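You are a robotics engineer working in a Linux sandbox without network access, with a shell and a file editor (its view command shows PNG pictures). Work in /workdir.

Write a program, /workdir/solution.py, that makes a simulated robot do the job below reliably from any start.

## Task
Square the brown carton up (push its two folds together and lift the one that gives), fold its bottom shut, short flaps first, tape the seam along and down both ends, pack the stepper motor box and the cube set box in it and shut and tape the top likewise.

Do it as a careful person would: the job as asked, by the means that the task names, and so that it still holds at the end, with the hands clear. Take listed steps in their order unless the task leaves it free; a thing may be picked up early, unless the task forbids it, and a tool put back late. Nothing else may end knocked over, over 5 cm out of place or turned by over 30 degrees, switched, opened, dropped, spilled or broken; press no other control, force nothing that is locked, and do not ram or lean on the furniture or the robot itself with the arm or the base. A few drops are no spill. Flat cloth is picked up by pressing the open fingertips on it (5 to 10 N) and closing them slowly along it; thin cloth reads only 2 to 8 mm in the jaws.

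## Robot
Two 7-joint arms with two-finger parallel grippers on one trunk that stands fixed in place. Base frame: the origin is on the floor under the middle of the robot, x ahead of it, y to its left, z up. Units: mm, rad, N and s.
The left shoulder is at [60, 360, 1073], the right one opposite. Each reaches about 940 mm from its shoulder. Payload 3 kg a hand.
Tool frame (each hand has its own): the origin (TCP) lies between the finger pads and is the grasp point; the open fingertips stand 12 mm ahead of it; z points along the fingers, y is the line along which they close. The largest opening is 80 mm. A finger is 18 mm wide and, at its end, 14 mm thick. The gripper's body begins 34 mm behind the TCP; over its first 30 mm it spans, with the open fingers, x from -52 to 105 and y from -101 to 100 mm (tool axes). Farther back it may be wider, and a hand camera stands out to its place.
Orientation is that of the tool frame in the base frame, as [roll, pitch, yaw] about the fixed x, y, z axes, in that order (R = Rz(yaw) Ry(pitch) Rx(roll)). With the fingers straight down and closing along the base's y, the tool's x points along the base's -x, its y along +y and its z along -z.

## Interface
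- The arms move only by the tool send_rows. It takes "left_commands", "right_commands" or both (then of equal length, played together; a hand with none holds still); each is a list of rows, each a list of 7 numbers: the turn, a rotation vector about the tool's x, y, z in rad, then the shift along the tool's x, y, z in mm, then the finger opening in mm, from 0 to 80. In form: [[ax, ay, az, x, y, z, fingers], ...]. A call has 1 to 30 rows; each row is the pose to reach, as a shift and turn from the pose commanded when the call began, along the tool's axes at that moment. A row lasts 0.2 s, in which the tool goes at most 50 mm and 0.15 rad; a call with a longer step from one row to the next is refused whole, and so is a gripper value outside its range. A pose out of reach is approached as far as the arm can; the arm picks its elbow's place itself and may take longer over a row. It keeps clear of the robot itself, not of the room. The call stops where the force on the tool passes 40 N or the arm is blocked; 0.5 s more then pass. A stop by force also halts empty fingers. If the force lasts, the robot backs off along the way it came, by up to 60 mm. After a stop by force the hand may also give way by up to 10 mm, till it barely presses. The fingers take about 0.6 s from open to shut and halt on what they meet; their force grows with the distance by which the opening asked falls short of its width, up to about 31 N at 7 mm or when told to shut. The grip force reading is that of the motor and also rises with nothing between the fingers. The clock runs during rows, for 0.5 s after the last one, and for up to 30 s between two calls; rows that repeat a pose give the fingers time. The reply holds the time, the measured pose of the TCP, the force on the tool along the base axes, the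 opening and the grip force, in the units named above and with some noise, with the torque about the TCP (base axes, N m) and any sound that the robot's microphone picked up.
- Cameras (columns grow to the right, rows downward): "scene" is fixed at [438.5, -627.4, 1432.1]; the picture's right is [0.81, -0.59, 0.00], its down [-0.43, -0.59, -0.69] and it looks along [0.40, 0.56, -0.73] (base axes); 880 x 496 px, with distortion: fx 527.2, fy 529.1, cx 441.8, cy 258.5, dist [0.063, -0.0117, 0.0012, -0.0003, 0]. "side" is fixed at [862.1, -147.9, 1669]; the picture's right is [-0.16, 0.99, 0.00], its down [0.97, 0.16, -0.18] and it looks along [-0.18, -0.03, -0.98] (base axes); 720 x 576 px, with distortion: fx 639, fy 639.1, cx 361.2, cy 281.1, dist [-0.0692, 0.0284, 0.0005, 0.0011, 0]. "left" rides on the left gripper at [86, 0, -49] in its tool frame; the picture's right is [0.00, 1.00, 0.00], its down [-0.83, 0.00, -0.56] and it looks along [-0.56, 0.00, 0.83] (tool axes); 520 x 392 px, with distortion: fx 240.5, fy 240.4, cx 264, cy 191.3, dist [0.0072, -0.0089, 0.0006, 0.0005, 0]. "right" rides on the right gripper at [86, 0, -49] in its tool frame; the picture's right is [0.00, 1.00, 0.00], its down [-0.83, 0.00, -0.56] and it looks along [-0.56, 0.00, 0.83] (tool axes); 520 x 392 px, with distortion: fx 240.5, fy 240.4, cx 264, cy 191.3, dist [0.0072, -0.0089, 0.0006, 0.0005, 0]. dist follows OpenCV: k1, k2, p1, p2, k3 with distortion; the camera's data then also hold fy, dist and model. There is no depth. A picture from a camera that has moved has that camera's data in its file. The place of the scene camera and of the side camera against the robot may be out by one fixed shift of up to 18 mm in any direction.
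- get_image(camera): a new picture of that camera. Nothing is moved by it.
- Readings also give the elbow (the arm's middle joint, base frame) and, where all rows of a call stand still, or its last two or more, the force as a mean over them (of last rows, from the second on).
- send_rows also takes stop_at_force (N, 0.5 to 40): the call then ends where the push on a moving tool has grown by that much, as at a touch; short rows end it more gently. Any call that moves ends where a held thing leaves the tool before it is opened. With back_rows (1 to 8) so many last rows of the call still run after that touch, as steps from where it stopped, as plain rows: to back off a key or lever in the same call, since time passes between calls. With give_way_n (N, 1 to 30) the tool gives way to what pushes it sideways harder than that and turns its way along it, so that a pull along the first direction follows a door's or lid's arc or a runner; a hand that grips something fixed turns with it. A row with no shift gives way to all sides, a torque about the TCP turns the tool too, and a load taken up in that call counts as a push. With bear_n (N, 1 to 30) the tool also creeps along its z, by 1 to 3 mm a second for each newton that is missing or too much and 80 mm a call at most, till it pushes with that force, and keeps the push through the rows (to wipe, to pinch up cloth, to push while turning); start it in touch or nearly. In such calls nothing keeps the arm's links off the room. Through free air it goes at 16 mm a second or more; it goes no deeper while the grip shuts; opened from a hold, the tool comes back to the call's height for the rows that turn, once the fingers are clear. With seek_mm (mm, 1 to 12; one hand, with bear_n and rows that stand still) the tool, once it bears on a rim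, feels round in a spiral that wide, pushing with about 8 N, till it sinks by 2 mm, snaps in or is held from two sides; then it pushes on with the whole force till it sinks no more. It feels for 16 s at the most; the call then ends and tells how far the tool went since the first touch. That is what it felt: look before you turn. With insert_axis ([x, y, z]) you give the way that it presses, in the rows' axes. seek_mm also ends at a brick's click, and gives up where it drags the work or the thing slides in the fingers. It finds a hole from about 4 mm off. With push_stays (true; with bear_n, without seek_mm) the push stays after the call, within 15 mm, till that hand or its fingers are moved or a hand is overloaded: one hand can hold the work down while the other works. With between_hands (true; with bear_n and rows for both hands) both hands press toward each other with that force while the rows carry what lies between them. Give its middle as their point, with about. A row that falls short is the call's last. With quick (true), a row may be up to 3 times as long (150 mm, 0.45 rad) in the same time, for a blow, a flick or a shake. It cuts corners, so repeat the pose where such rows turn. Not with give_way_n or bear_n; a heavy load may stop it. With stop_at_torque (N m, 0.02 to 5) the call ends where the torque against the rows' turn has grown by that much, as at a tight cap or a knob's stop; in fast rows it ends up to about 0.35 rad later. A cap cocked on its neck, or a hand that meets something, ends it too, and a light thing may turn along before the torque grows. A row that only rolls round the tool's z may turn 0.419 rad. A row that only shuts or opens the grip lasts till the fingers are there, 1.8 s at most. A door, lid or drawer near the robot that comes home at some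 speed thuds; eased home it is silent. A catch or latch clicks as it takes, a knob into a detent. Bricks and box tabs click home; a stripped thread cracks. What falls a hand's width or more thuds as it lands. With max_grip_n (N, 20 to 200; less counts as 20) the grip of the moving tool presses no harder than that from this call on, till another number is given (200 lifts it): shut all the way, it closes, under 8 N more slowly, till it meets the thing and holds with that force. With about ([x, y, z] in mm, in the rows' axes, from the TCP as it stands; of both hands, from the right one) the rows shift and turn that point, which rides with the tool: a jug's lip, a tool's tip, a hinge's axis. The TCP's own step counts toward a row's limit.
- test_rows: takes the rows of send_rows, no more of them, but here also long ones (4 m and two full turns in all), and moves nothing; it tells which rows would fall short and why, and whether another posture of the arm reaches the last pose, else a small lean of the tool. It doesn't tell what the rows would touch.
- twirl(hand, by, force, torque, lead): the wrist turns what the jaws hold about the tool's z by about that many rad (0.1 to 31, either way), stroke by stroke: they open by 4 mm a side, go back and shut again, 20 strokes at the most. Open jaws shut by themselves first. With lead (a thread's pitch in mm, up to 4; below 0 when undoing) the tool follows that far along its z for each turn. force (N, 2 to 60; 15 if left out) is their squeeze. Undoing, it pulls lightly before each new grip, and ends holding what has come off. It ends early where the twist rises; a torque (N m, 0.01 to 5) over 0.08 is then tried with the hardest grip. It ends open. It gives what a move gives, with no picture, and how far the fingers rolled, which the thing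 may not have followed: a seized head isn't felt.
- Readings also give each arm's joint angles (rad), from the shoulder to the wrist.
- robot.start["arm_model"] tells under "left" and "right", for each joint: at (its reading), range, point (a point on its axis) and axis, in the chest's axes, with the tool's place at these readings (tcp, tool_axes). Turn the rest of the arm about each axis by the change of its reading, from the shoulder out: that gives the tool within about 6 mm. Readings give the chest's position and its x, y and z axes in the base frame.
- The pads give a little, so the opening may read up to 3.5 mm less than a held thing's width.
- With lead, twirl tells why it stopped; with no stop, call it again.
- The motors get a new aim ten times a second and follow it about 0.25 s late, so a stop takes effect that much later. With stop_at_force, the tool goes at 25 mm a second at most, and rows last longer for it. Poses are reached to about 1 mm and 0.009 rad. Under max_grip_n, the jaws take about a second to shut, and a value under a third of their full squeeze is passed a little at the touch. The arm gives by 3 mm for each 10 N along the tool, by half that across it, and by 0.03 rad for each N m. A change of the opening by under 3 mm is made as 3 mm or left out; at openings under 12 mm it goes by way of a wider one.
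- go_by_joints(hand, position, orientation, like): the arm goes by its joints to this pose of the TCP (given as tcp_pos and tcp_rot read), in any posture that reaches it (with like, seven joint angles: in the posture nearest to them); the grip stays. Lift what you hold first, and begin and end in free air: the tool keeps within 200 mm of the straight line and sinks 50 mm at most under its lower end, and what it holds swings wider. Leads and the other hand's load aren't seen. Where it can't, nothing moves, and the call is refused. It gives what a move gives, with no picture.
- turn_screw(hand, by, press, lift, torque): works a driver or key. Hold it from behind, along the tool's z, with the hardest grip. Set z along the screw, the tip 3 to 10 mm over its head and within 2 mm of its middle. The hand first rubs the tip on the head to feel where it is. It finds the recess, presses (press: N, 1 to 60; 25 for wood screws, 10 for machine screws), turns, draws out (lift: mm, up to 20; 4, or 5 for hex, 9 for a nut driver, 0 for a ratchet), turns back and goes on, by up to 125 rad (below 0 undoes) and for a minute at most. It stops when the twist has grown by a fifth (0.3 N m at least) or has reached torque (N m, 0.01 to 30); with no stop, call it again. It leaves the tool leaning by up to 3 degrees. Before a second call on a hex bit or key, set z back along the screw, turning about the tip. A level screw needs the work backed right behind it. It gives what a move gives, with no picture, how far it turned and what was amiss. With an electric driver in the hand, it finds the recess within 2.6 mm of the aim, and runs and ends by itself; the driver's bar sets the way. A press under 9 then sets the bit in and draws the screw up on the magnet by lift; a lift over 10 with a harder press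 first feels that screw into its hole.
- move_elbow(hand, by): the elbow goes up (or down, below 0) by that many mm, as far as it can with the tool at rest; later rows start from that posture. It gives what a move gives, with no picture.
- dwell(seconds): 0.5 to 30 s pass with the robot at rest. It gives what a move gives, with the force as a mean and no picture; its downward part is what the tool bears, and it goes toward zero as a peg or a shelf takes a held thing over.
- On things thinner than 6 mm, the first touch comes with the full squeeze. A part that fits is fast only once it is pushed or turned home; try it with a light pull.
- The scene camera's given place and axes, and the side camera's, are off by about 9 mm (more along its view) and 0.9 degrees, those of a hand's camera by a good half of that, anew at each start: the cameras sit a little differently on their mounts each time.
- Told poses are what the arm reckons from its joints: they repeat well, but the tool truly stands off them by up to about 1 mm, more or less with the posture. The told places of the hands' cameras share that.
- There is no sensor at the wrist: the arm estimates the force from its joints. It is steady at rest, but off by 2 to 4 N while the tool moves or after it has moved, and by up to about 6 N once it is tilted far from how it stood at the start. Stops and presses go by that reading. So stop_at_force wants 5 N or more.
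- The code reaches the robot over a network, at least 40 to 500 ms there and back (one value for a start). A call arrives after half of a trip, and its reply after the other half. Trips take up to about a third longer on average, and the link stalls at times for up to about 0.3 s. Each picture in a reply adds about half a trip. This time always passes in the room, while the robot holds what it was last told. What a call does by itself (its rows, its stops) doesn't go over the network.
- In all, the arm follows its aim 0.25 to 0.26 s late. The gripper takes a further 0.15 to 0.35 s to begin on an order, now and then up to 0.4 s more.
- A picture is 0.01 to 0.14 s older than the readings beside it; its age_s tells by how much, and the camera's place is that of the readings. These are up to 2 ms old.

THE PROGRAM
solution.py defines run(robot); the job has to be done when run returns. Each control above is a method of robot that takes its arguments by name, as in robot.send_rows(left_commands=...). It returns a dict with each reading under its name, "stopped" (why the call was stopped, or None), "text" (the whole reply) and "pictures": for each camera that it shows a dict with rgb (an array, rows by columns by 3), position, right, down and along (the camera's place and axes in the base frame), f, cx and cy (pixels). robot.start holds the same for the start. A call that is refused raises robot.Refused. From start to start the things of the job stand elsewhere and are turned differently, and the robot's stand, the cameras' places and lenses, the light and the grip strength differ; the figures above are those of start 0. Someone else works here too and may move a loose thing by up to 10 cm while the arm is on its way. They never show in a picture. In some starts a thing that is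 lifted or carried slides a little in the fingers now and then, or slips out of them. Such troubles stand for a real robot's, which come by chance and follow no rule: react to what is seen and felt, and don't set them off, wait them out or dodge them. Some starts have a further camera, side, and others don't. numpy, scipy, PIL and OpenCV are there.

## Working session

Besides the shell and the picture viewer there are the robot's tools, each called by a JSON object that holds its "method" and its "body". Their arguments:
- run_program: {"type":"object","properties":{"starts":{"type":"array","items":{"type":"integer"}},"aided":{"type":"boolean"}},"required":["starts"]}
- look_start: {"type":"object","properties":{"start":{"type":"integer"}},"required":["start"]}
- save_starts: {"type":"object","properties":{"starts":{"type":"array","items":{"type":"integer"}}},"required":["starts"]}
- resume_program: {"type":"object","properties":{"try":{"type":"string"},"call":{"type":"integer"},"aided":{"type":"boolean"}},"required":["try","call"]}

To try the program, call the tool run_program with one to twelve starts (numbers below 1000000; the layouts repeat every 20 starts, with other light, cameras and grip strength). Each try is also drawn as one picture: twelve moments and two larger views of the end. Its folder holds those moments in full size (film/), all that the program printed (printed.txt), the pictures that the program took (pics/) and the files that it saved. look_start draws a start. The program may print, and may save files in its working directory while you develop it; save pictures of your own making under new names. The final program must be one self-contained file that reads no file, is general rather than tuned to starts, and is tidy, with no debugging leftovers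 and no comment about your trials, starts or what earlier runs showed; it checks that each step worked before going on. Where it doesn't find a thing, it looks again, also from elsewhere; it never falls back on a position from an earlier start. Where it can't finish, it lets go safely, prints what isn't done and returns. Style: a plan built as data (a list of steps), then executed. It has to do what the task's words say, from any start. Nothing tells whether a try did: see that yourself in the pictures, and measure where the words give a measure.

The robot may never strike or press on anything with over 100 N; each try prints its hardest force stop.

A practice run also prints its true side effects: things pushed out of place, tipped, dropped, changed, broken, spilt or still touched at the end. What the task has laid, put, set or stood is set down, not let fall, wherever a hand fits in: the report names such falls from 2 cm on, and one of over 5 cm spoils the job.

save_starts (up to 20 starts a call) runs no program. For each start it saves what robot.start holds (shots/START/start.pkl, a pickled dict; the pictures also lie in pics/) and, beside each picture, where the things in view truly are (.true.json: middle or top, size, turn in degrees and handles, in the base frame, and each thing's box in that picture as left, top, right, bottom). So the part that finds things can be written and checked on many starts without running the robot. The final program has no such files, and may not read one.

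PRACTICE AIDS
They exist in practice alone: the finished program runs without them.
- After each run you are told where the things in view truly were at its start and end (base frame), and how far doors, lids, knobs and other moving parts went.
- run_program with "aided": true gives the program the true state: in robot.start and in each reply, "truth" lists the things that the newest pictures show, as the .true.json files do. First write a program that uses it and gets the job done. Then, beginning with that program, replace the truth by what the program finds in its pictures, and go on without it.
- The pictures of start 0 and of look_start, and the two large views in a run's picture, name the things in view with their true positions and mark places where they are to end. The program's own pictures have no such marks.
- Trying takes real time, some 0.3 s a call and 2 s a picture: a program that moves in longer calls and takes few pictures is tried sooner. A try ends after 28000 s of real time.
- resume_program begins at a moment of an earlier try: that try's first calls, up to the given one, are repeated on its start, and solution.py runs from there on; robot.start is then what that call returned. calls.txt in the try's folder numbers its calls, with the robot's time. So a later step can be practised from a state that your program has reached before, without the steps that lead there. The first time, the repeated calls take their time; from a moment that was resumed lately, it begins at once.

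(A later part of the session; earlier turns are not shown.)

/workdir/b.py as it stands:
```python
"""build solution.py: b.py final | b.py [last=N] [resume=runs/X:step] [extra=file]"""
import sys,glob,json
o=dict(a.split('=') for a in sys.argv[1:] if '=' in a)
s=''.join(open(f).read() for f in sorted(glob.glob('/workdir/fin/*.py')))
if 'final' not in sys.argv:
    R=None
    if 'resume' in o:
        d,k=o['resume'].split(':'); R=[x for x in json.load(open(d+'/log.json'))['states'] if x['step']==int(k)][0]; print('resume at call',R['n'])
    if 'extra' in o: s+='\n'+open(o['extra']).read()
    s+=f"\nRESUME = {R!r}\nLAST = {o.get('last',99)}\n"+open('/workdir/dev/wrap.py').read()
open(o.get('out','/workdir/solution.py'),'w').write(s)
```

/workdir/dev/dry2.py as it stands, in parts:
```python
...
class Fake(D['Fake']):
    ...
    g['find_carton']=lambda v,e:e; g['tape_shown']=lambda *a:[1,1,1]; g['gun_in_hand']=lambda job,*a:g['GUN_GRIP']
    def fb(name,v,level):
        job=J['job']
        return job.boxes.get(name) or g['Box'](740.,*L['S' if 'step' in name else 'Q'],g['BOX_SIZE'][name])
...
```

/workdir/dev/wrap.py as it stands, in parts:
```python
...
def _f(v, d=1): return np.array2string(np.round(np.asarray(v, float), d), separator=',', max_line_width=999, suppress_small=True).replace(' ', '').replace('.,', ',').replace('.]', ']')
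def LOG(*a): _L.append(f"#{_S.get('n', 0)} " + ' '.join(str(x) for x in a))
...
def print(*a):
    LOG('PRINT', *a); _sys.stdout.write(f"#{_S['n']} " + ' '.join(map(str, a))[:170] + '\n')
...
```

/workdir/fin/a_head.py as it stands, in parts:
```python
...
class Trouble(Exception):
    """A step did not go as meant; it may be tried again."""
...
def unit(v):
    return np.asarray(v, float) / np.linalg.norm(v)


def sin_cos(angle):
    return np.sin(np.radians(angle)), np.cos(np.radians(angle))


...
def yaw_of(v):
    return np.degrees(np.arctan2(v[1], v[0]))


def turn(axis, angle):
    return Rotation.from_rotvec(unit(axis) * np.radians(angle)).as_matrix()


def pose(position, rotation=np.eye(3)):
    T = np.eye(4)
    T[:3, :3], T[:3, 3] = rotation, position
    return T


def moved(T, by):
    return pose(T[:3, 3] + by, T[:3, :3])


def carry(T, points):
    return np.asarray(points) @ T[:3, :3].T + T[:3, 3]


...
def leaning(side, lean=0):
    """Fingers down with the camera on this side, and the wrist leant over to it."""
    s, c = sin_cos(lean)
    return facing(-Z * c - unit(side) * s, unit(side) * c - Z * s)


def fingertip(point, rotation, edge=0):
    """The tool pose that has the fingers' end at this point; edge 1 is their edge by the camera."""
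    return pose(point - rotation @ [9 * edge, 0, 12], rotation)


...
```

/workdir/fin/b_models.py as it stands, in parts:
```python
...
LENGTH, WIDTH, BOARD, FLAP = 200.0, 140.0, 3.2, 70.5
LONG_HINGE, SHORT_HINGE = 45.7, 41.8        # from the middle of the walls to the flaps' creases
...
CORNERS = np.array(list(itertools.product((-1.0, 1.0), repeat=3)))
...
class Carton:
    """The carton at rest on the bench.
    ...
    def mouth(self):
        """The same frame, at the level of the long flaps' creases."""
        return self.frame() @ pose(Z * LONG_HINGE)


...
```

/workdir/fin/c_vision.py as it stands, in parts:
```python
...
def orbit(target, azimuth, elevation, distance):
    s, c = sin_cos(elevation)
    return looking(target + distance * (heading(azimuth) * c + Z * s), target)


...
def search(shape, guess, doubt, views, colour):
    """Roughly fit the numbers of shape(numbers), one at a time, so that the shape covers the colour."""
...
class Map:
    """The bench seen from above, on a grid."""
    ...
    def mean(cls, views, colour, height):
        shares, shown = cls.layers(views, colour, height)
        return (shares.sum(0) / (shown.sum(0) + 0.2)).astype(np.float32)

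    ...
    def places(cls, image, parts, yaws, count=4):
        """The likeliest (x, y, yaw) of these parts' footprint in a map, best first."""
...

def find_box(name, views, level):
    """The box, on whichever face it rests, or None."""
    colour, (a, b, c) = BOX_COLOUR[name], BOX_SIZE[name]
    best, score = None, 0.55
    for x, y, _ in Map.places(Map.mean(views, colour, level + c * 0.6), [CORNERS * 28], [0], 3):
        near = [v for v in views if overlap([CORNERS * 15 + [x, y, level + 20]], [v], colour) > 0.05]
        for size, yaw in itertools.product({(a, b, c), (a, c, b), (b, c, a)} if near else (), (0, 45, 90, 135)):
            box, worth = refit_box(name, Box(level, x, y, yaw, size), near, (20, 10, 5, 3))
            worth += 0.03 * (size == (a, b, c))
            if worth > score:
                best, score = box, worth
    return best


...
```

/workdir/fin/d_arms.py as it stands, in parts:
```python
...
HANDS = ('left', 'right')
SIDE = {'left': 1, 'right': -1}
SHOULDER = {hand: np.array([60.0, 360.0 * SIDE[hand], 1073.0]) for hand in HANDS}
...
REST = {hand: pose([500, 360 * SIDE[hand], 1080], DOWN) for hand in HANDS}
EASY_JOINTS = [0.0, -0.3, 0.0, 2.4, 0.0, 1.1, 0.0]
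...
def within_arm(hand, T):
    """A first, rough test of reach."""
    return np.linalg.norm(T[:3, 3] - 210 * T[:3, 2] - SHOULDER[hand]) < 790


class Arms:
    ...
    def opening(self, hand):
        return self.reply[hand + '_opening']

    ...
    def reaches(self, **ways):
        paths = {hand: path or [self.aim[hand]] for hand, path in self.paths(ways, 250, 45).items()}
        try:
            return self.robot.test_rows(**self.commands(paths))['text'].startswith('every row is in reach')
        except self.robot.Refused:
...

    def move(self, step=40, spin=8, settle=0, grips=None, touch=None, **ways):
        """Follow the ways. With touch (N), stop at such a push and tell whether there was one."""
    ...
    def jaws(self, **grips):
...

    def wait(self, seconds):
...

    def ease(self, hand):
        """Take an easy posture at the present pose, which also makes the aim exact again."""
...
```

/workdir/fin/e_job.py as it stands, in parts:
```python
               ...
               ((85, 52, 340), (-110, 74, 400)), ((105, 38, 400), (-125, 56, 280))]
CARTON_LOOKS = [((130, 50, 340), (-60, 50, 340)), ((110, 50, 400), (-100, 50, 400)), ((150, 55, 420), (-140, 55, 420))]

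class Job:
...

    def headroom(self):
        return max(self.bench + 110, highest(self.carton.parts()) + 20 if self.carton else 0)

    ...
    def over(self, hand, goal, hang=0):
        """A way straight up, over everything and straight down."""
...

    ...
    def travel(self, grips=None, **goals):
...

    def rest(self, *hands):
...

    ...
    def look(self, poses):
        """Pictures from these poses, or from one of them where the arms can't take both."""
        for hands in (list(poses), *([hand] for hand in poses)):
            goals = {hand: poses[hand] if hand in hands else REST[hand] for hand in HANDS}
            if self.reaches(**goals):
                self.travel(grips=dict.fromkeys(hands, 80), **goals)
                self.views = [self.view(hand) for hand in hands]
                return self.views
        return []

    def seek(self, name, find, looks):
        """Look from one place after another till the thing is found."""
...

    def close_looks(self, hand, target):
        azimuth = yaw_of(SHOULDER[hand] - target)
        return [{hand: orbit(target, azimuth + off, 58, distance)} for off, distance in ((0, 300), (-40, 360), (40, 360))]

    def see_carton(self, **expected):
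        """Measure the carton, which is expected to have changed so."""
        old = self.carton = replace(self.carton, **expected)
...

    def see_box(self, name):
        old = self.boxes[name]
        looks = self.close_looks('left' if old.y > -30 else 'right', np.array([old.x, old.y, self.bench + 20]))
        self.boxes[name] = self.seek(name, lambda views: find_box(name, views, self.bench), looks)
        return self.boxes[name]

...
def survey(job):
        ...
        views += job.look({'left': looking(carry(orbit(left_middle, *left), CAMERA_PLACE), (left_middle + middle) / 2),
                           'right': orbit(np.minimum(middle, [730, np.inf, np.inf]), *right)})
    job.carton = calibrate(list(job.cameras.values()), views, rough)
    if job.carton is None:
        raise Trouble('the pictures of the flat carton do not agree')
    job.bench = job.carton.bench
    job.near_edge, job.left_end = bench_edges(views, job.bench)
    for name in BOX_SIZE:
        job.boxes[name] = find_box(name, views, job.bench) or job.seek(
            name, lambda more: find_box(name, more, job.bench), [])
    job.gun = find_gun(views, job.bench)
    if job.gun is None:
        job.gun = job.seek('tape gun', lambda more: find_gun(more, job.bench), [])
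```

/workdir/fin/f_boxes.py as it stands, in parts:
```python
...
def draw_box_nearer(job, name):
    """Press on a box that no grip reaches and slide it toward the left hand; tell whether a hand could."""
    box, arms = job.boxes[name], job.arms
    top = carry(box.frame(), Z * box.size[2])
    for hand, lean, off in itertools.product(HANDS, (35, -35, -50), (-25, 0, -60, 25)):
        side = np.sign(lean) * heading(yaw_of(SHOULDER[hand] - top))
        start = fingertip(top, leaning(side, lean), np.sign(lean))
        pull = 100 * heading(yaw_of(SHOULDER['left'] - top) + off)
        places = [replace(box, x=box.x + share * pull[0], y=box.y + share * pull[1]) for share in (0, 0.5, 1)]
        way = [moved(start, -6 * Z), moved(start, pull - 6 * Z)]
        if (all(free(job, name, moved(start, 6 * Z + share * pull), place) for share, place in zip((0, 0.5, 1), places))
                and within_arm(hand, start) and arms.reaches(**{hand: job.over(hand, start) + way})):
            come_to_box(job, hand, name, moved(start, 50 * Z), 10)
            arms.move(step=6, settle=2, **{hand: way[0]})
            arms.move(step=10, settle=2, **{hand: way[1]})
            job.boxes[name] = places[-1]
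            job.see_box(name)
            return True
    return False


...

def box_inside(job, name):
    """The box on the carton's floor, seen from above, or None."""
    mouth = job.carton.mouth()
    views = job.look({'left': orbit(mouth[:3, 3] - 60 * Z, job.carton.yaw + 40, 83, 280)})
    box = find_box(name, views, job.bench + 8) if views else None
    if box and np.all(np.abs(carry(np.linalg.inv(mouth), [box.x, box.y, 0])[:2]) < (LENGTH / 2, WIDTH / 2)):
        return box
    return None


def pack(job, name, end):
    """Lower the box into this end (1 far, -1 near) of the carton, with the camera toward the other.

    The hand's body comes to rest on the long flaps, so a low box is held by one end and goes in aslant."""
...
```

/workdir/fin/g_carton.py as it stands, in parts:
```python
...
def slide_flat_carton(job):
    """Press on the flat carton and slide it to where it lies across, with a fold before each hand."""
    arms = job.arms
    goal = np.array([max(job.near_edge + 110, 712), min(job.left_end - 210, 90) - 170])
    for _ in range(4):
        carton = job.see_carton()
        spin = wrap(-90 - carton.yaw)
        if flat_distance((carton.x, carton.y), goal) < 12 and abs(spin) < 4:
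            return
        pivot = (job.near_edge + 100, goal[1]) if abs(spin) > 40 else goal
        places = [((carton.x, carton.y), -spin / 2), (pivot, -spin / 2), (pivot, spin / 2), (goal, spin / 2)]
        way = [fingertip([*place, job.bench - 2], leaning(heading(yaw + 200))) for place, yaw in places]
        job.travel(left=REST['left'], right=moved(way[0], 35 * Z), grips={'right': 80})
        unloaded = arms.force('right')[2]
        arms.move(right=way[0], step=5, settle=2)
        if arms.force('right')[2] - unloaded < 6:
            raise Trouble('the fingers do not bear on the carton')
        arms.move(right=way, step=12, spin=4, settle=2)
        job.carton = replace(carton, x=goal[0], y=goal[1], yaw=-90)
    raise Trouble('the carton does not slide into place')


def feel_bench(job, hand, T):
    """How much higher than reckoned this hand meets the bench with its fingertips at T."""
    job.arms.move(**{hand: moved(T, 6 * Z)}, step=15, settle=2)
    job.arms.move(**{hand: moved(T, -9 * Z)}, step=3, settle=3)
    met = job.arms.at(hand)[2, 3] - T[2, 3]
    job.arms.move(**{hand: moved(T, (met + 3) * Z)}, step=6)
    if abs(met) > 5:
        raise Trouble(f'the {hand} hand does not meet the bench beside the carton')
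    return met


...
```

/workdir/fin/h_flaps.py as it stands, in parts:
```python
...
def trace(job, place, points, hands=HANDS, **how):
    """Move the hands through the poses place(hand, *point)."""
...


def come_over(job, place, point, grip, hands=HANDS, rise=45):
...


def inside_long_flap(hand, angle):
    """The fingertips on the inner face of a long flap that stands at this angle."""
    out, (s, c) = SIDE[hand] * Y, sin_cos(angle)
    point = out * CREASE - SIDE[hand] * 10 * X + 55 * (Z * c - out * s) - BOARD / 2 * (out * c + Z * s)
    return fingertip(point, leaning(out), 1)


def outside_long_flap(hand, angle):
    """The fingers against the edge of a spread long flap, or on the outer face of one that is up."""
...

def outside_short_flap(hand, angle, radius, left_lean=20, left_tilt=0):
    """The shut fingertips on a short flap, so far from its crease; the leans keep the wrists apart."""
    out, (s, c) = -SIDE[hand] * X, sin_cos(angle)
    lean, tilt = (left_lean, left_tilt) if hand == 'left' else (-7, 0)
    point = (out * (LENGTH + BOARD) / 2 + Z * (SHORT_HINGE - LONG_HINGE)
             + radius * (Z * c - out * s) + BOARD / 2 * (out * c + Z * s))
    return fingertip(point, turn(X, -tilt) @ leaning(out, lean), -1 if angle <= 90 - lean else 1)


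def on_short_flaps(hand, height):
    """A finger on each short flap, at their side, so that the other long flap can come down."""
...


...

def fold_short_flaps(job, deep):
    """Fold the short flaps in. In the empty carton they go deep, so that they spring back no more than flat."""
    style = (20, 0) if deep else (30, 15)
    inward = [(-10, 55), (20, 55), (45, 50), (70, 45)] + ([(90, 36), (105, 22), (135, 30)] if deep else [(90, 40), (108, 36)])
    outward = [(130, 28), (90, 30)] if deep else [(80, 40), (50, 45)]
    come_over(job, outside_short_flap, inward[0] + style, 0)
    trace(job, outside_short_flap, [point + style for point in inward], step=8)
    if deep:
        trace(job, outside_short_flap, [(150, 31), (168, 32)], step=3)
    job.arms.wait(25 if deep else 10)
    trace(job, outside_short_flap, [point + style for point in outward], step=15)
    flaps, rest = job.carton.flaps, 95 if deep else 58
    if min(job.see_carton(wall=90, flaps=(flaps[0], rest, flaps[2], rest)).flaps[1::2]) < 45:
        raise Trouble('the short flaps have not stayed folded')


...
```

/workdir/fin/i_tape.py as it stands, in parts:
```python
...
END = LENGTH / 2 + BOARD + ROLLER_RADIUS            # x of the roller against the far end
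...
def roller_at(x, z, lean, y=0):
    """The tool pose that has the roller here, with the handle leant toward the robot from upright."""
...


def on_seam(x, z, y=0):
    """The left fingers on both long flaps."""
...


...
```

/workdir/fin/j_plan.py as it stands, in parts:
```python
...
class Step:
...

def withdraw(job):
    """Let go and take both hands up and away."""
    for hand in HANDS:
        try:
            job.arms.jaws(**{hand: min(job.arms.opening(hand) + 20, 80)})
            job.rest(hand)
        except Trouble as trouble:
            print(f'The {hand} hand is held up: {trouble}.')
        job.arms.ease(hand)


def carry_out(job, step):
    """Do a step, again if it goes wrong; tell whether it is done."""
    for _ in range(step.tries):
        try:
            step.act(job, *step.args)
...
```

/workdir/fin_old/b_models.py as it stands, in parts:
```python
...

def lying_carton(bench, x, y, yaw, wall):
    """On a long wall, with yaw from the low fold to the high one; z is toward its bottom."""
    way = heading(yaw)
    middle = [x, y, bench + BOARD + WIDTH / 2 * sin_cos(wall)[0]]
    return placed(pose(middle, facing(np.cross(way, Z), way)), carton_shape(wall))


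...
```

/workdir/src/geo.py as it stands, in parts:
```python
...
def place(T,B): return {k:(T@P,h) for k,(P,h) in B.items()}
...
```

View /workdir/tmp/m.png

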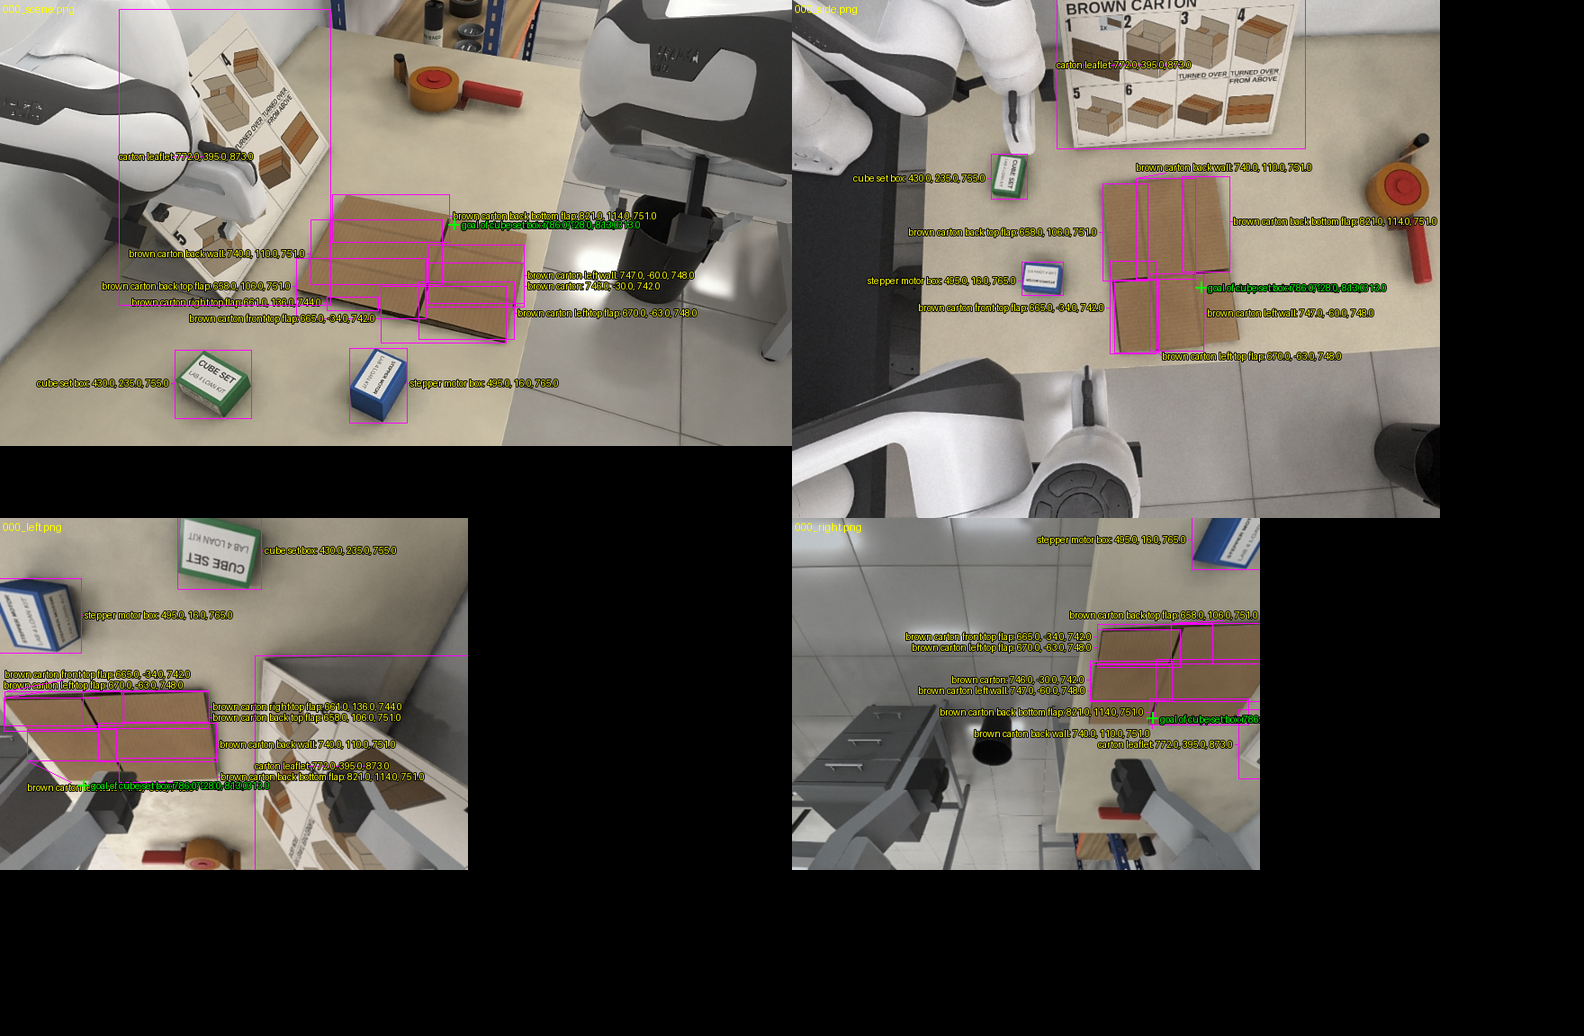

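```bash
cd /workdir && python - <<'E'
import re
def sub(f,a,b,n=1):
    s=open(f).read(); assert a in s,(f,a); open(f,'w').write(s.replace(a,b) if n==0 else s.replace(a,b,n))
open('dev/ed.py','w').write('''def sub(f,a,b,n=1):
    f='/workdir/fin/'+f+'.py' if '/' not in f else f
    s=open(f).read(); assert a in s,(f,a); assert n==0 or s.count(a)==1,('many',f,a); open(f,'w').write(s.replace(a,b))
def fun(f,name,new):
    """replace a top-level function/class or a method by new text"""
    import re
    f='/workdir/fin/'+f+'.py'; s=open(f).read(); m=re.search(r'^( *)(def|class) '+name+r'\\b',s,re.M); assert m,(f,name)
    ind=len(m.group(1)); e=re.compile(r'\\n+(?= {0,%d}\\S)'%ind).search(s,s.index('\\n',m.start()))
    end=e.start() if e else len(s.rstrip('\\n'))
    open(f,'w').write(s[:m.start()]+new.strip('\\n')+s[end:])
''')
exec(open('dev/ed.py').read())
sub('c_vision','''def find_box(name, views, level):
    """The box, on whichever face it rests, or None."""''','''def find_box(name, views, level, where):
    """The box, on whichever face it rests, at a place for which where(x, y) holds; or None."""''')
sub('c_vision','''    for x, y, _ in Map.places(Map.mean(views, colour, level + c * 0.6), [CORNERS * 28], [0], 3):
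''','''    image = Map.mean(views, colour, level + c * 0.6) * where(Map.xs[:, None], Map.ys[None])
    for x, y, _ in Map.places(image, [CORNERS * 28], [0], 3):
''')
sub('c_vision',"            if worth > score:\n","            if worth > score and where(box.x, box.y):\n")
sub('e_job','''    def headroom(self):''','''    def on_bench(self, x, y):
        return (np.abs(x - self.near_edge - 270) < 280) & (np.abs(self.left_end - 440 - y) < 450)

    def headroom(self):''')
sub('e_job',"find_box(name, views, self.bench), looks)","find_box(name, views, self.bench, self.on_bench), looks)")
sub('e_job','''find_box(name, views, job.bench) or job.seek(
            name, lambda more: find_box(name, more, job.bench), [])''','''find_box(name, views, job.bench, job.on_bench) or job.seek(
            name, lambda more: find_box(name, more, job.bench, job.on_bench), [])''')
fun('e_job','close_looks','''
    def close_looks(self, hand, target):
        azimuth = yaw_of(SHOULDER[hand] - target)
        poses = [orbit(target, azimuth + off, *rest) for off, *rest in CLOSE_LOOKS]
        return [{hand: T} for T in poses if within_arm(hand, T)]
''')
sub('e_job',"CARTON_LOOKS = ","CLOSE_LOOKS = [(0, 58, 300), (0, 48, 380), (-40, 55, 360), (40, 55, 360)]\nCARTON_LOOKS = ")
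sub('e_job',"        for hands in (list(poses), *([hand] for hand in poses)):","        for hands in dict.fromkeys([tuple(poses), *zip(poses)]):")
fun('f_boxes','box_inside','''
def box_inside(job, name):
    """The box on the carton's floor, seen from above, or None."""
    carton = job.carton
    s, c = sin_cos(carton.yaw)

    def within(x, y):
        x, y = x - carton.x, y - carton.y
        return (np.abs(c * x + s * y) < LENGTH / 2) & (np.abs(c * y - s * x) < WIDTH / 2)

    views = job.look({'left': orbit(carry(carton.mouth(), -60 * Z), carton.yaw + 40, 83, 280)})
    return find_box(name, views, job.bench + 8, within) if views else None
''')
sub('f_boxes',"(35, -35, -50), (-25","(35, 45, -35, -50), (-25")
sub('g_carton',"job.bench - 2], leaning","job.bench + 3], leaning")
sub('g_carton',"moved(T, -9 * Z)}, step=3, settle=3)","moved(T, -6 * Z)}, step=2, settle=3)")
sub('g_carton',"if abs(met) > 5:","if abs(met) > 4.5:")
sub('dev/dry2.py',"def fb(name,v,level):","def fb(name,v,level,where):")
E
cat > dev/probe1.py <<'E'
def probe(job):
    job.bench=740.; job.rest(*HANDS)
    for h in HANDS: job.arms.ease(h)
    def short(hand,angle,radius,ll,lt,rl,rt):
        out,(s,c)=-SIDE[hand]*X,sin_cos(angle); lean,tilt=(ll,lt) if hand=='left' else (rl,-rt)
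        point=out*(LENGTH+BOARD)/2+Z*(SHORT_HINGE-LONG_HINGE)+radius*(Z*c-out*s)+BOARD/2*(out*c+Z*s)
        return fingertip(point,turn(X,-tilt)@leaning(out,lean),-1 if angle<=90-lean else 1)
    def margin(place,pts):
        m=job.carton.mouth(); ways={h:[m@place(h,*p) for p in pts] for h in HANDS}; best=-99
        way=unit((ways['right'][-1]-ways['left'][-1])[:3,3]*[1,1,0])
        lo,hi=-1,6
        while hi-lo>1:
            k=(lo+hi)//2; d=(k-1)*12
            w={'left':[moved(T,d*way) for T in ways['left']],'right':ways['right']}
            if job.arms.reaches(**{h:job.over(h,w[h][0])+w[h][1:] for h in HANDS}): lo=k
            else: hi=k
        return (lo-1)*12
    for x,y,yaw in ((690,-45,-15),(690,-90,-15),(690,-45,-25),(690,-70,-20)):
        job.carton=Carton(740.,x,y,yaw,90,(-30,0,-30,0),0,0,0)
        r=[(st,margin(short,[p+st for p in ((-10,55),(45,50),(70,45),(90,36))])) for st in ((20,0,-7,0),(30,0,-7,0),(20,6,-7,6),(20,0,0,0),(20,0,-7,10),(20,10,-7,0),(30,8,-7,8))]
        LOG('PROBE',x,y,yaw,r)
        LOG('PROBE long',margin(outside_long_flap,[[-45],[0],[40],[95]]))
PLAN=[Step('probe',probe)]
E
python b.py extra=dev/probe1.py
```

```text
(no output)
```

{"method": "run_program", "body": {"starts": [15]}}

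```text
start 15: the program ran to its end; ended at 10 s after 87 calls; force stops 0; side effects: none; picture: runs/035_start15/film.png
truly, at the start (base frame, mm): brown carton middle [693.0, -51.0, 742.0], turned -97.0 degrees; stepper motor box middle [727.0, 267.0, 765.0], turned -92.0 degrees; brown carton inside top [653.0, -46.0, 813.0], turned -97.0 degrees; cube set box middle [880.0, 78.0, 755.0], turned 52.0 degrees; brown carton back bottom flap middle [595.0, -180.0, 751.0], turned to 0.0 degrees (shut 90.0, open 0.0); brown carton back wall middle [675.0, -190.0, 751.0], turned to 178.0 degrees (shut 90.0, open 0.0); brown carton right wall middle [672.0, -220.0, 744.0], turned to 2.0 degrees (shut 90.0, open 0.0); brown carton back top flap middle [756.0, -200.0, 751.0], turned to 0.0 degrees (shut 90.0, open 0.0); brown carton front bottom flap middle [612.0, -41.0, 742.0], turned to 0.0 degrees (shut 90.0, open 0.0); brown carton right top flap middle [749.0, -229.0, 744.0], turned to -0.0 degrees (shut 90.0, open 0.0); brown carton left bottom flap middle [619.0, -12.0, 748.0], turned to 0.0 degrees (shut 90.0, open 0.0); brown carton left wall middle [696.0, -21.0, 748.0], turned to 2.0 degrees (shut 90.0, open 0.0); brown carton front top flap middle [773.0, -61.0, 742.0], turned to 0.0 degrees (shut 90.0, open 0.0); brown carton left top flap middle [773.0, -31.0, 748.0], turned to 0.0 degrees (shut 90.0, open 0.0)
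truly, at the end (base frame, mm): brown carton middle [693.0, -51.0, 742.0], turned -97.0 degrees; stepper motor box middle [727.0, 267.0, 765.0], turned -92.0 degrees; brown carton inside top [653.0, -46.0, 813.0], turned -97.0 degrees; cube set box middle [880.0, 78.0, 755.0], turned 52.0 degrees; brown carton right bottom flap middle [595.0, -210.0, 744.0], turned to -0.0 degrees (shut 90.0, open 0.0); brown carton back bottom flap middle [595.0, -180.0, 751.0], turned to 0.0 degrees (shut 90.0, open 0.0); brown carton right wall middle [672.0, -220.0, 744.0], turned to 2.0 degrees (shut 90.0, open 0.0); brown carton back wall middle [675.0, -190.0, 751.0], turned to 178.0 degrees (shut 90.0, open 0.0); brown carton right top flap middle [749.0, -229.0, 744.0], turned to -0.0 degrees (shut 90.0, open 0.0); brown carton back top flap middle [756.0, -200.0, 751.0], turned to 0.0 degrees (shut 90.0, open 0.0)
truly, parts that move: brown carton back bottom flap turns from 90 (shut) to 0 (open) degrees: 0 at the start, 0 to 0 on the way, 0 at the end; brown carton back wall turns from 90 (shut) to 0 (open) degrees: 178 at the start, 178 to 178 on the way, 178 at the end; brown carton right wall turns from 90 (shut) to 0 (open) degrees: 2 at the start, 2 to 2 on the way, 2 at the end; brown carton back top flap turns from 90 (shut) to 0 (open) degrees: 0 at the start, 0 to 0 on the way, 0 at the end; brown carton front bottom flap turns from 90 (shut) to 0 (open) degrees: 0 at the start, 0 to 0 on the way, 0 at the end; brown carton right top flap turns from 90 (shut) to 0 (open) degrees: -0 at the start, -0 to -0 on the way, -0 at the end; brown carton left bottom flap turns from 90 (shut) to 0 (open) degrees: 0 at the start, 0 to 0 on the way, 0 at the end; brown carton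 left wall turns from 90 (shut) to 0 (open) degrees: 2 at the start, 2 to 2 on the way, 2 at the end
#87 The carton is packed, shut and taped.
```

```bash
cd /workdir; grep PROBE runs/035_start15/log.txt; grep ' test ' runs/035_start15/log.txt | sed 's/.*would fall short//' | cut -c1-90 | sed 's/[0-9.]\+ mm.*//' | sort | uniq -c | sort -rn | head -8
```

```text
#20 PROBE 690 -45 -15 [((20, 0, -7, 0), -12), ((30, 0, -7, 0), -12), ((20, 6, -7, 6), -24), ((20, 0, 0, 0), -24), ((20, 0, -7, 10), -24), ((20, 10, -7, 0), -24), ((30, 8, -7, 8), 0)]
#23 PROBE long 48
#41 PROBE 690 -90 -15 [((20, 0, -7, 0), -12), ((30, 0, -7, 0), -12), ((20, 6, -7, 6), -24), ((20, 0, 0, 0), 12), ((20, 0, -7, 10), -24), ((20, 10, -7, 0), -24), ((30, 8, -7, 8), 0)]
#44 PROBE long 48
#62 PROBE 690 -45 -25 [((20, 0, -7, 0), -24), ((30, 0, -7, 0), 0), ((20, 6, -7, 6), -24), ((20, 0, 0, 0), -12), ((20, 0, -7, 10), 12), ((20, 10, -7, 0), -24), ((30, 8, -7, 8), 24)]
#65 PROBE long 48
#83 PROBE 690 -70 -20 [((20, 0, -7, 0), -24), ((30, 0, -7, 0), -12), ((20, 6, -7, 6), 12), ((20, 0, 0, 0), -24), ((20, 0, -7, 10), -24), ((20, 10, -7, 0), 12), ((30, 8, -7, 8), 12)]
#86 PROBE long 48
     18 : row 6 (row 6: the arm would meet the other arm; short by 
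     14 : row 7 (row 7: the arm would meet the other arm; short by 
     11 : row 6, 7 (row 6: the arm would meet the other arm; short by 
      9 : row 8 (row 8: the arm would meet the other arm; short by 
```

```bash
cd /workdir && python - <<'E'
exec(open('dev/ed.py').read())
fun('h_flaps','outside_short_flap','''
def outside_short_flap(hand, angle, radius):
    """The shut fingertips on a short flap, so far from its crease; the leans keep the hands apart and in reach."""
    out, (s, c) = -SIDE[hand] * X, sin_cos(angle)
    lean = np.interp(angle, (0, 45, 105, 150), (20, 28, 28, 20) if hand == 'left' else (-7, 2, 2, -7))
    point = (out * (LENGTH + BOARD) / 2 + Z * (SHORT_HINGE - LONG_HINGE)
             + radius * (Z * c - out * s) + BOARD / 2 * (out * c + Z * s))
    return fingertip(point, leaning(out, lean), -1 if angle <= 90 - lean else 1)
''')
sub('h_flaps',"return fingertip(point, leaning(out), 1)","return fingertip(point, leaning(out, 8), 1)")
fun('h_flaps','fold_short_flaps','''
def fold_short_flaps(job, deep):
    """Fold the short flaps in. In the empty carton they go deep, so that they spring back no more than flat."""
    inward = [(-10, 48), (20, 45), (45, 38), (62, 33), (75, 30), (90, 27), (108, 22 if deep else 26)]
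    come_over(job, outside_short_flap, inward[0], 0)
    trace(job, outside_short_flap, inward + [(135, 30)] * deep, step=6)
    if deep:
        trace(job, outside_short_flap, [(150, 31), (168, 32)], step=3)
    job.arms.wait(25 if deep else 10)
    trace(job, outside_short_flap, [(130, 28), (90, 28)] if deep else [(80, 28), (50, 34)], step=15)
    flaps, rest = job.carton.flaps, 95 if deep else 58
    if min(job.see_carton(wall=90, flaps=(flaps[0], rest, flaps[2], rest)).flaps[1::2]) < 45:
        raise Trouble('the short flaps have not stayed folded')
''')
fun('j_plan','withdraw','''
def withdraw(job):
    """Let go and take both hands up and away: together, or one by one if they are in each other's way."""
    arms = job.arms
    for hands in (HANDS, ['right'], ['left'], ['right']):
        try:
            arms.jaws(**{hand: min(arms.opening(hand) + 20, 80) for hand in hands})
            job.rest(*hands)
        except Trouble as trouble:
            print(f'Withdrawing: {trouble}.')
        if all(np.allclose(arms.aim[hand], REST[hand]) for hand in HANDS):
            for hand in HANDS:
                arms.ease(hand)
            return
''')
E
cat > dev/probe1.py <<'E'
def probe(job):
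    job.bench=740.; job.rest(*HANDS)
    for h in HANDS: job.arms.ease(h)
    def margin(**ways):
        m=job.carton.mouth(); ways={h:[m@T for T in w] for h,w in ways.items()}; s=''
        way=unit((ways['right'][-1]-ways['left'][-1])[:3,3]*[1,1,0])
        for d in (0,15,30,45):
            w={'left':[moved(T,d*way) for T in ways['left']],'right':ways['right']}
            s+='+' if job.arms.reaches(**{h:job.over(h,w[h][0])+w[h][1:] for h in HANDS}) else '-'
        return s
    both=lambda place,pts:margin(**{h:[place(h,*p) for p in pts] for h in HANDS})
    for x,y,yaw in ((685,-45,-15),(685,-90,-15),(710,-45,-10),(675,-30,-9),(700,-70,-21),(675,-105,-10),(710,-40,-20)):
        job.carton=Carton(740.,x,y,yaw,90,(-30,0,-30,0),0,0,0)
        LOG('PROBE',x,y,yaw,both(outside_short_flap,[(-10,48),(20,45),(45,38),(62,33),(75,30),(90,27),(108,22),(135,30),(168,32)]),
            both(inside_long_flap,[[6],[-45]]),margin(left=[on_short_flaps('left',z) for z in (45,-32,-32,-32,0,70)],right=[outside_long_flap('right',a) for a in (-45,-45,40,95,95,95)]),
            margin(left=[on_seam(-75,-3)]*3,right=[roller_at(END,30,0),roller_at(END,-52,0),roller_at(10,12,10)]))
PLAN=[Step('probe',probe)]
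E
python b.py extra=dev/probe1.py
```

```text
(no output)
```

{"method": "run_program", "body": {"starts": [15], "aided": true}}

```text
start 15: the program ran to its end; ended at 12 s after 116 calls; force stops 0; side effects: none; picture: runs/036_start15/film.png
truly, at the start (base frame, mm): brown carton middle [693.0, -51.0, 742.0], turned -97.0 degrees; stepper motor box middle [727.0, 267.0, 765.0], turned -92.0 degrees; brown carton inside top [653.0, -46.0, 813.0], turned -97.0 degrees; cube set box middle [880.0, 78.0, 755.0], turned 52.0 degrees; brown carton back bottom flap middle [595.0, -180.0, 751.0], turned to 0.0 degrees (shut 90.0, open 0.0); brown carton back wall middle [675.0, -190.0, 751.0], turned to 178.0 degrees (shut 90.0, open 0.0); brown carton right wall middle [672.0, -220.0, 744.0], turned to 2.0 degrees (shut 90.0, open 0.0); brown carton back top flap middle [756.0, -200.0, 751.0], turned to 0.0 degrees (shut 90.0, open 0.0); brown carton front bottom flap middle [612.0, -41.0, 742.0], turned to 0.0 degrees (shut 90.0, open 0.0); brown carton right top flap middle [749.0, -229.0, 744.0], turned to -0.0 degrees (shut 90.0, open 0.0); brown carton left bottom flap middle [619.0, -12.0, 748.0], turned to 0.0 degrees (shut 90.0, open 0.0); brown carton left wall middle [696.0, -21.0, 748.0], turned to 2.0 degrees (shut 90.0, open 0.0); brown carton front top flap middle [773.0, -61.0, 742.0], turned to 0.0 degrees (shut 90.0, open 0.0); brown carton left top flap middle [773.0, -31.0, 748.0], turned to 0.0 degrees (shut 90.0, open 0.0)
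truly, at the end (base frame, mm): brown carton middle [693.0, -51.0, 742.0], turned -97.0 degrees; stepper motor box middle [727.0, 267.0, 765.0], turned -92.0 degrees; brown carton inside top [653.0, -46.0, 813.0], turned -97.0 degrees; cube set box middle [880.0, 78.0, 755.0], turned 52.0 degrees; brown carton right bottom flap middle [595.0, -210.0, 744.0], turned to -0.0 degrees (shut 90.0, open 0.0); brown carton back bottom flap middle [595.0, -180.0, 751.0], turned to 0.0 degrees (shut 90.0, open 0.0); brown carton right wall middle [672.0, -220.0, 744.0], turned to 2.0 degrees (shut 90.0, open 0.0); brown carton back wall middle [675.0, -190.0, 751.0], turned to 178.0 degrees (shut 90.0, open 0.0); brown carton right top flap middle [749.0, -229.0, 744.0], turned to -0.0 degrees (shut 90.0, open 0.0); brown carton back top flap middle [756.0, -200.0, 751.0], turned to 0.0 degrees (shut 90.0, open 0.0)
truly, parts that move: brown carton back bottom flap turns from 90 (shut) to 0 (open) degrees: 0 at the start, 0 to 0 on the way, 0 at the end; brown carton back wall turns from 90 (shut) to 0 (open) degrees: 178 at the start, 178 to 178 on the way, 178 at the end; brown carton right wall turns from 90 (shut) to 0 (open) degrees: 2 at the start, 2 to 2 on the way, 2 at the end; brown carton back top flap turns from 90 (shut) to 0 (open) degrees: 0 at the start, 0 to 0 on the way, 0 at the end; brown carton front bottom flap turns from 90 (shut) to 0 (open) degrees: 0 at the start, 0 to 0 on the way, 0 at the end; brown carton right top flap turns from 90 (shut) to 0 (open) degrees: -0 at the start, -0 to -0 on the way, -0 at the end; brown carton left bottom flap turns from 90 (shut) to 0 (open) degrees: 0 at the start, 0 to 0 on the way, 0 at the end; brown carton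 left wall turns from 90 (shut) to 0 (open) degrees: 2 at the start, 2 to 2 on the way, 2 at the end
#116 The carton is packed, shut and taped.
```

```bash
cd /workdir && grep PROBE runs/036_start15/log.txt; grep ' test ' runs/036_start15/log.txt | sed 's/probe.*probe//' | cut -c1-140 | head -40
```

```text
#19 PROBE 685 -45 -15 +--- ++++ ++-- +++-
#35 PROBE 685 -90 -15 +-+- +++- ++-- +++-
#51 PROBE 710 -45 -10 ---- ++++ ++-- +++-
#67 PROBE 675 -30 -9 +--- ++++ +++- +++-
#83 PROBE 700 -70 -21 +--- +++- +--- +++-
#99 PROBE 675 -105 -10 ---- ++-- ++-- +++-
#115 PROBE 710 -40 -20 +--- +++- ++-- +++-
#5 test margin probe left hand would fall short: row 12 (row 12: the arm would meet the other arm; short by 9.0 mm and 0.052 rad; another po
#6 test margin probe left hand would fall short: row 12, 13 (row 12: the arm would meet the other arm; short by 8.0 mm and 0.035 rad; anothe
#7 test margin probe left hand would fall short: row 6 (row 6: the arm would meet the other arm; short by 6.0 mm and 0.017 rad; another post
#14 test margin probe left hand would fall short: row 9 (row 9: the arm would meet the other arm; short by 23.0 mm and 0.0 rad; another post
#15 test margin probe right hand would fall short: row 7 (row 7: the arm would meet the other arm; short by 15.0 mm and 0.07 rad; another po
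#19 test margin probe right hand would fall short: row 11 (row 11: the arm would meet the other arm; short by 12.0 mm and 0.017 rad; another
#21 test margin probe left hand would fall short: row 12 (row 12: the arm would meet the other arm; short by 9.0 mm and 0.052 rad; another p
#23 test margin probe left hand would fall short: row 12 (row 12: the arm would meet the other arm; short by 9.0 mm and 0.052 rad; another p
#27 test margin probe left hand would fall short: row 4 (row 4: the arm would meet the other arm; short by 18.0 mm and 0.07 rad; another pos
#30 test margin probe left hand would fall short: row 9 (row 9: the arm would meet the other arm; short by 23.0 mm and 0.0 rad; another post
#31 test margin probe right hand would fall short: row 7 (row 7: the arm would meet the other arm; short by 14.0 mm and 0.052 rad; another p
#35 test margin probe right hand would fall short: row 11 (row 11: the arm would meet the other arm; short by 12.0 mm and 0.017 rad; another
#36 test margin probe left hand would fall short: row 12, 13 (row 12: the arm would meet the other arm; short by 8.0 mm and 0.035 rad; anoth
#37 test margin probe left hand would fall short: row 12 (row 12: the arm would meet the other arm; short by 8.0 mm and 0.052 rad; another p
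#38 test margin probe right hand would fall short: row 4, 10, 11, 12, 13 (row 4: the arm is stretched; short by 5.0 mm and 0.017 rad; anothe
#39 test margin probe left hand would fall short: row 4 (row 4: the arm would meet the other arm; short by 18.0 mm and 0.017 rad; another po
#46 test margin probe left hand would fall short: row 9 (row 9: the arm would meet the other arm; short by 23.0 mm and 0.0 rad; another post
#47 test margin probe left hand would fall short: row 4 (row 4: the arm would meet the other arm; short by 9.0 mm and 0.035 rad; another pos
#51 test margin probe right hand would fall short: row 7 (row 7: the arm would meet the other arm; short by 12.0 mm and 0.017 rad; another p
#53 test margin probe left hand would fall short: row 12 (row 12: the arm would meet the other arm; short by 9.0 mm and 0.052 rad; another p
#54 test margin probe left hand would fall short: row 12 (row 12: the arm would meet the other arm; short by 9.0 mm and 0.052 rad; another p
#55 test margin probe left hand would fall short: row 4, 6, 9 (row 4: the arm would meet the other arm; short by 4.0 mm and 0.0 rad; another
#63 test margin probe right hand would fall short: row 7 (row 7: the arm would meet the other arm; short by 16.0 mm and 0.07 rad; another po
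#67 test margin probe right hand would fall short: row 7 (row 7: the arm would meet the other arm; short by 13.0 mm and 0.017 rad; another p
#69 test margin probe left hand would fall short: row 12 (row 12: the arm would meet the other arm; short by 9.0 mm and 0.052 rad; another p
#70 test margin probe left hand would fall short: row 12 (row 12: the arm would meet the other arm; short by 9.0 mm and 0.052 rad; another p
#71 test margin probe left hand would fall short: row 9, 12 (row 9: the arm would meet the other arm; short by 6.0 mm and 0.0 rad; another p
#75 test margin probe left hand would fall short: row 4 (row 4: the arm would meet the other arm; short by 19.0 mm and 0.087 rad; another po
#77 test margin probe left hand would fall short: row 9 (row 9: the arm would meet the other arm; short by 23.0 mm and 0.0 rad; another post
#78 test margin probe left hand would fall short: row 9 (row 9: the arm would meet the other arm; short by 23.0 mm and 0.0 rad; another post
#79 test margin probe right hand would fall short: row 7 (row 7: the arm would meet the other arm; short by 14.0 mm and 0.052 rad; another p
#83 test margin probe right hand would fall short: row 11 (row 11: the arm would meet the other arm; short by 12.0 mm and 0.017 rad; another
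#84 test margin probe left hand would fall short: row 12 (row 12: the arm would meet the other arm; short by 10.0 mm and 0.052 rad; another 
#85 test margin probe left hand would fall short: row 12 (row 12: the arm would meet the other arm; short by 9.0 mm and 0.052 rad; another p
#86 test margin probe left hand would fall short: row 12 (row 12: the arm would meet the other arm; short by 9.0 mm and 0.052 rad; another p
#87 test margin probe left hand would fall short: row 12, 13 (row 12: the arm would meet the other arm; short by 8.0 mm and 0.035 rad; anoth
#90 test margin probe left hand would fall short: row 4 (row 4: the arm would meet the other arm; short by 10.0 mm and 0.035 rad; another po
#91 test margin probe left hand would fall short: row 4 (row 4: the arm would meet the other arm; short by 12.0 mm and 0.035 rad; another po
#94 test margin probe left hand would fall short: row 9 (row 9: the arm would meet the other arm; short by 23.0 mm and 0.0 rad; another post
#95 test margin probe left hand would fall short: row 4 (row 4: the arm would meet the other arm; short by 10.0 mm and 0.035 rad; another po
```

```bash
cd /workdir && cat > dev/probe1.py <<'E'
def probe(job):
    job.bench=740.; job.rest(*HANDS); arms=job.arms
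    for h in HANDS: arms.ease(h)
    pts=[(-10,48),(20,45),(45,38),(62,33),(75,30),(90,27),(108,22),(135,30),(168,32)]
    def margin(over=True,ds=(0,15,30,45),**ways):
        m=job.carton.mouth(); ways={h:[m@T for T in w] for h,w in ways.items()}; s=''
        way=unit((ways['right'][-1]-ways['left'][-1])[:3,3]*[1,1,0])
        for d in ds:
            w={'left':[moved(T,d*way) for T in ways['left']],'right':ways['right']}
            s+='+' if arms.reaches(**{h:(job.over(h,w[h][0]) if over else [w[h][0]])+w[h][1:] for h in HANDS}) else '-'
        return s
    both=lambda place,pts,**k:margin(**k,**{h:[place(h,*p) for p in pts] for h in HANDS})
    def tilted(t):
        def f(h,*p):
            T=outside_short_flap(h,*p); tip=carry(T,[0,0,12]); R=turn(X,-SIDE[h]*t); return pose(tip-R@T[:3,:3]@[0,0,12],R@T[:3,:3])
        return f
    for x,y,yaw in ((685,-45,-15),(685,-45,-23),(685,-45,-30),(685,-80,-23),(685,-80,-30)):
        job.carton=Carton(740.,x,y,yaw,90,(-30,0,-30,0),0,0,0); m=job.carton.mouth()
        tp=[m@roller_at(*p) for p in ((60,70,0,-200),(END+14,30,0),(END+14,-52,0),(END,14,0),(10,12,10),(-END-8,18,10),(-END-12,14,50),(-END-12,14,88),(-END,-50,88),(-END,-50,25),(-END-35,-50,25),(-END-35,40,25),(-60,70,10,-200))]
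        LOG('PROBE',x,y,yaw,both(outside_short_flap,pts),both(tilted(6),pts),'tape',arms.reaches(right=[pose([650,-460,1000],leaning(-X,10))]+tp))
    job.carton=Carton(740.,685,-45,-15,90,(-30,0,-30,0),0,0,0); m=moved(job.carton.mouth(),Z*0)
    job.carton=replace(job.carton,bench=740.)
    for name,lr,ll in (('none',None,None),('rout',[-.2,.7,.8,1.5,-.5,1.1,0],None),('both',[-.2,.7,.8,1.5,-.5,1.1,0],[.2,.3,-.9,2,.4,1.1,0])):
        job.travel(grips={h:0 for h in HANDS},**{h:moved(m@outside_short_flap(h,*pts[0]),45*Z) for h in HANDS})
        for h,l in (('right',lr),('left',ll)):
            if l: EASY_JOINTS[:]=l; arms.ease(h)
        LOG('PROBE',name,both(outside_short_flap,pts,over=False,ds=(0,15,30,45,60)),*[_f(arms.reply[h+k],2) for h in HANDS for k in ('_joint angles','_elbow')])
        try: arms.move(step=6,**{h:[m@outside_short_flap(h,*p) for p in pts] for h in HANDS})
        except Trouble as t: LOG('PROBE',t)
        LOG('PROBE  after',*[_f(arms.reply[h+k],2) for h in HANDS for k in ('_joint angles','_elbow')])
        withdraw(job); EASY_JOINTS[:]=[0.0, -0.3, 0.0, 2.4, 0.0, 1.1, 0.0]
        for h in HANDS: arms.ease(h)
PLAN=[Step('probe',probe)]
E
python b.py extra=dev/probe1.py
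```

```text
(no output)
```

{"method": "run_program", "body": {"starts": [15], "aided": true}}

```text
start 15: the program ran to its end; ended at 106 s after 97 calls; force stops 0; side effects: none; picture: runs/037_start15/film.png
truly, at the start (base frame, mm): brown carton middle [693.0, -51.0, 742.0], turned -97.0 degrees; stepper motor box middle [727.0, 267.0, 765.0], turned -92.0 degrees; brown carton inside top [653.0, -46.0, 813.0], turned -97.0 degrees; cube set box middle [880.0, 78.0, 755.0], turned 52.0 degrees; brown carton back bottom flap middle [595.0, -180.0, 751.0], turned to 0.0 degrees (shut 90.0, open 0.0); brown carton back wall middle [675.0, -190.0, 751.0], turned to 178.0 degrees (shut 90.0, open 0.0); brown carton right wall middle [672.0, -220.0, 744.0], turned to 2.0 degrees (shut 90.0, open 0.0); brown carton back top flap middle [756.0, -200.0, 751.0], turned to 0.0 degrees (shut 90.0, open 0.0); brown carton front bottom flap middle [612.0, -41.0, 742.0], turned to 0.0 degrees (shut 90.0, open 0.0); brown carton right top flap middle [749.0, -229.0, 744.0], turned to -0.0 degrees (shut 90.0, open 0.0); brown carton left bottom flap middle [619.0, -12.0, 748.0], turned to 0.0 degrees (shut 90.0, open 0.0); brown carton left wall middle [696.0, -21.0, 748.0], turned to 2.0 degrees (shut 90.0, open 0.0); brown carton front top flap middle [773.0, -61.0, 742.0], turned to 0.0 degrees (shut 90.0, open 0.0); brown carton left top flap middle [773.0, -31.0, 748.0], turned to 0.0 degrees (shut 90.0, open 0.0)
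truly, at the end (base frame, mm): brown carton middle [693.0, -51.0, 742.0], turned -97.0 degrees; stepper motor box middle [727.0, 267.0, 765.0], turned -92.0 degrees; brown carton inside top [653.0, -46.0, 813.0], turned -97.0 degrees; cube set box middle [880.0, 78.0, 755.0], turned 52.0 degrees; brown carton right bottom flap middle [595.0, -210.0, 744.0], turned to -0.0 degrees (shut 90.0, open 0.0); brown carton back bottom flap middle [595.0, -180.0, 751.0], turned to 0.0 degrees (shut 90.0, open 0.0); brown carton right wall middle [672.0, -220.0, 744.0], turned to 2.0 degrees (shut 90.0, open 0.0); brown carton back wall middle [675.0, -190.0, 751.0], turned to 178.0 degrees (shut 90.0, open 0.0); brown carton right top flap middle [749.0, -229.0, 744.0], turned to -0.0 degrees (shut 90.0, open 0.0); brown carton back top flap middle [756.0, -200.0, 751.0], turned to 0.0 degrees (shut 90.0, open 0.0)
truly, parts that move: brown carton back bottom flap turns from 90 (shut) to 0 (open) degrees: 0 at the start, 0 to 0 on the way, 0 at the end; brown carton back wall turns from 90 (shut) to 0 (open) degrees: 178 at the start, 178 to 178 on the way, 178 at the end; brown carton right wall turns from 90 (shut) to 0 (open) degrees: 2 at the start, 2 to 2 on the way, 2 at the end; brown carton back top flap turns from 90 (shut) to 0 (open) degrees: 0 at the start, 0 to 0 on the way, 0 at the end; brown carton front bottom flap turns from 90 (shut) to 0 (open) degrees: 0 at the start, 0 to 0 on the way, 0 at the end; brown carton right top flap turns from 90 (shut) to 0 (open) degrees: -0 at the start, -0 to -0 on the way, -0 at the end; brown carton left bottom flap turns from 90 (shut) to 0 (open) degrees: 0 at the start, 0 to 0 on the way, 0 at the end; brown carton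 left wall turns from 90 (shut) to 0 (open) degrees: 2 at the start, 2 to 2 on the way, 2 at the end
#97 The carton is packed, shut and taped.
```

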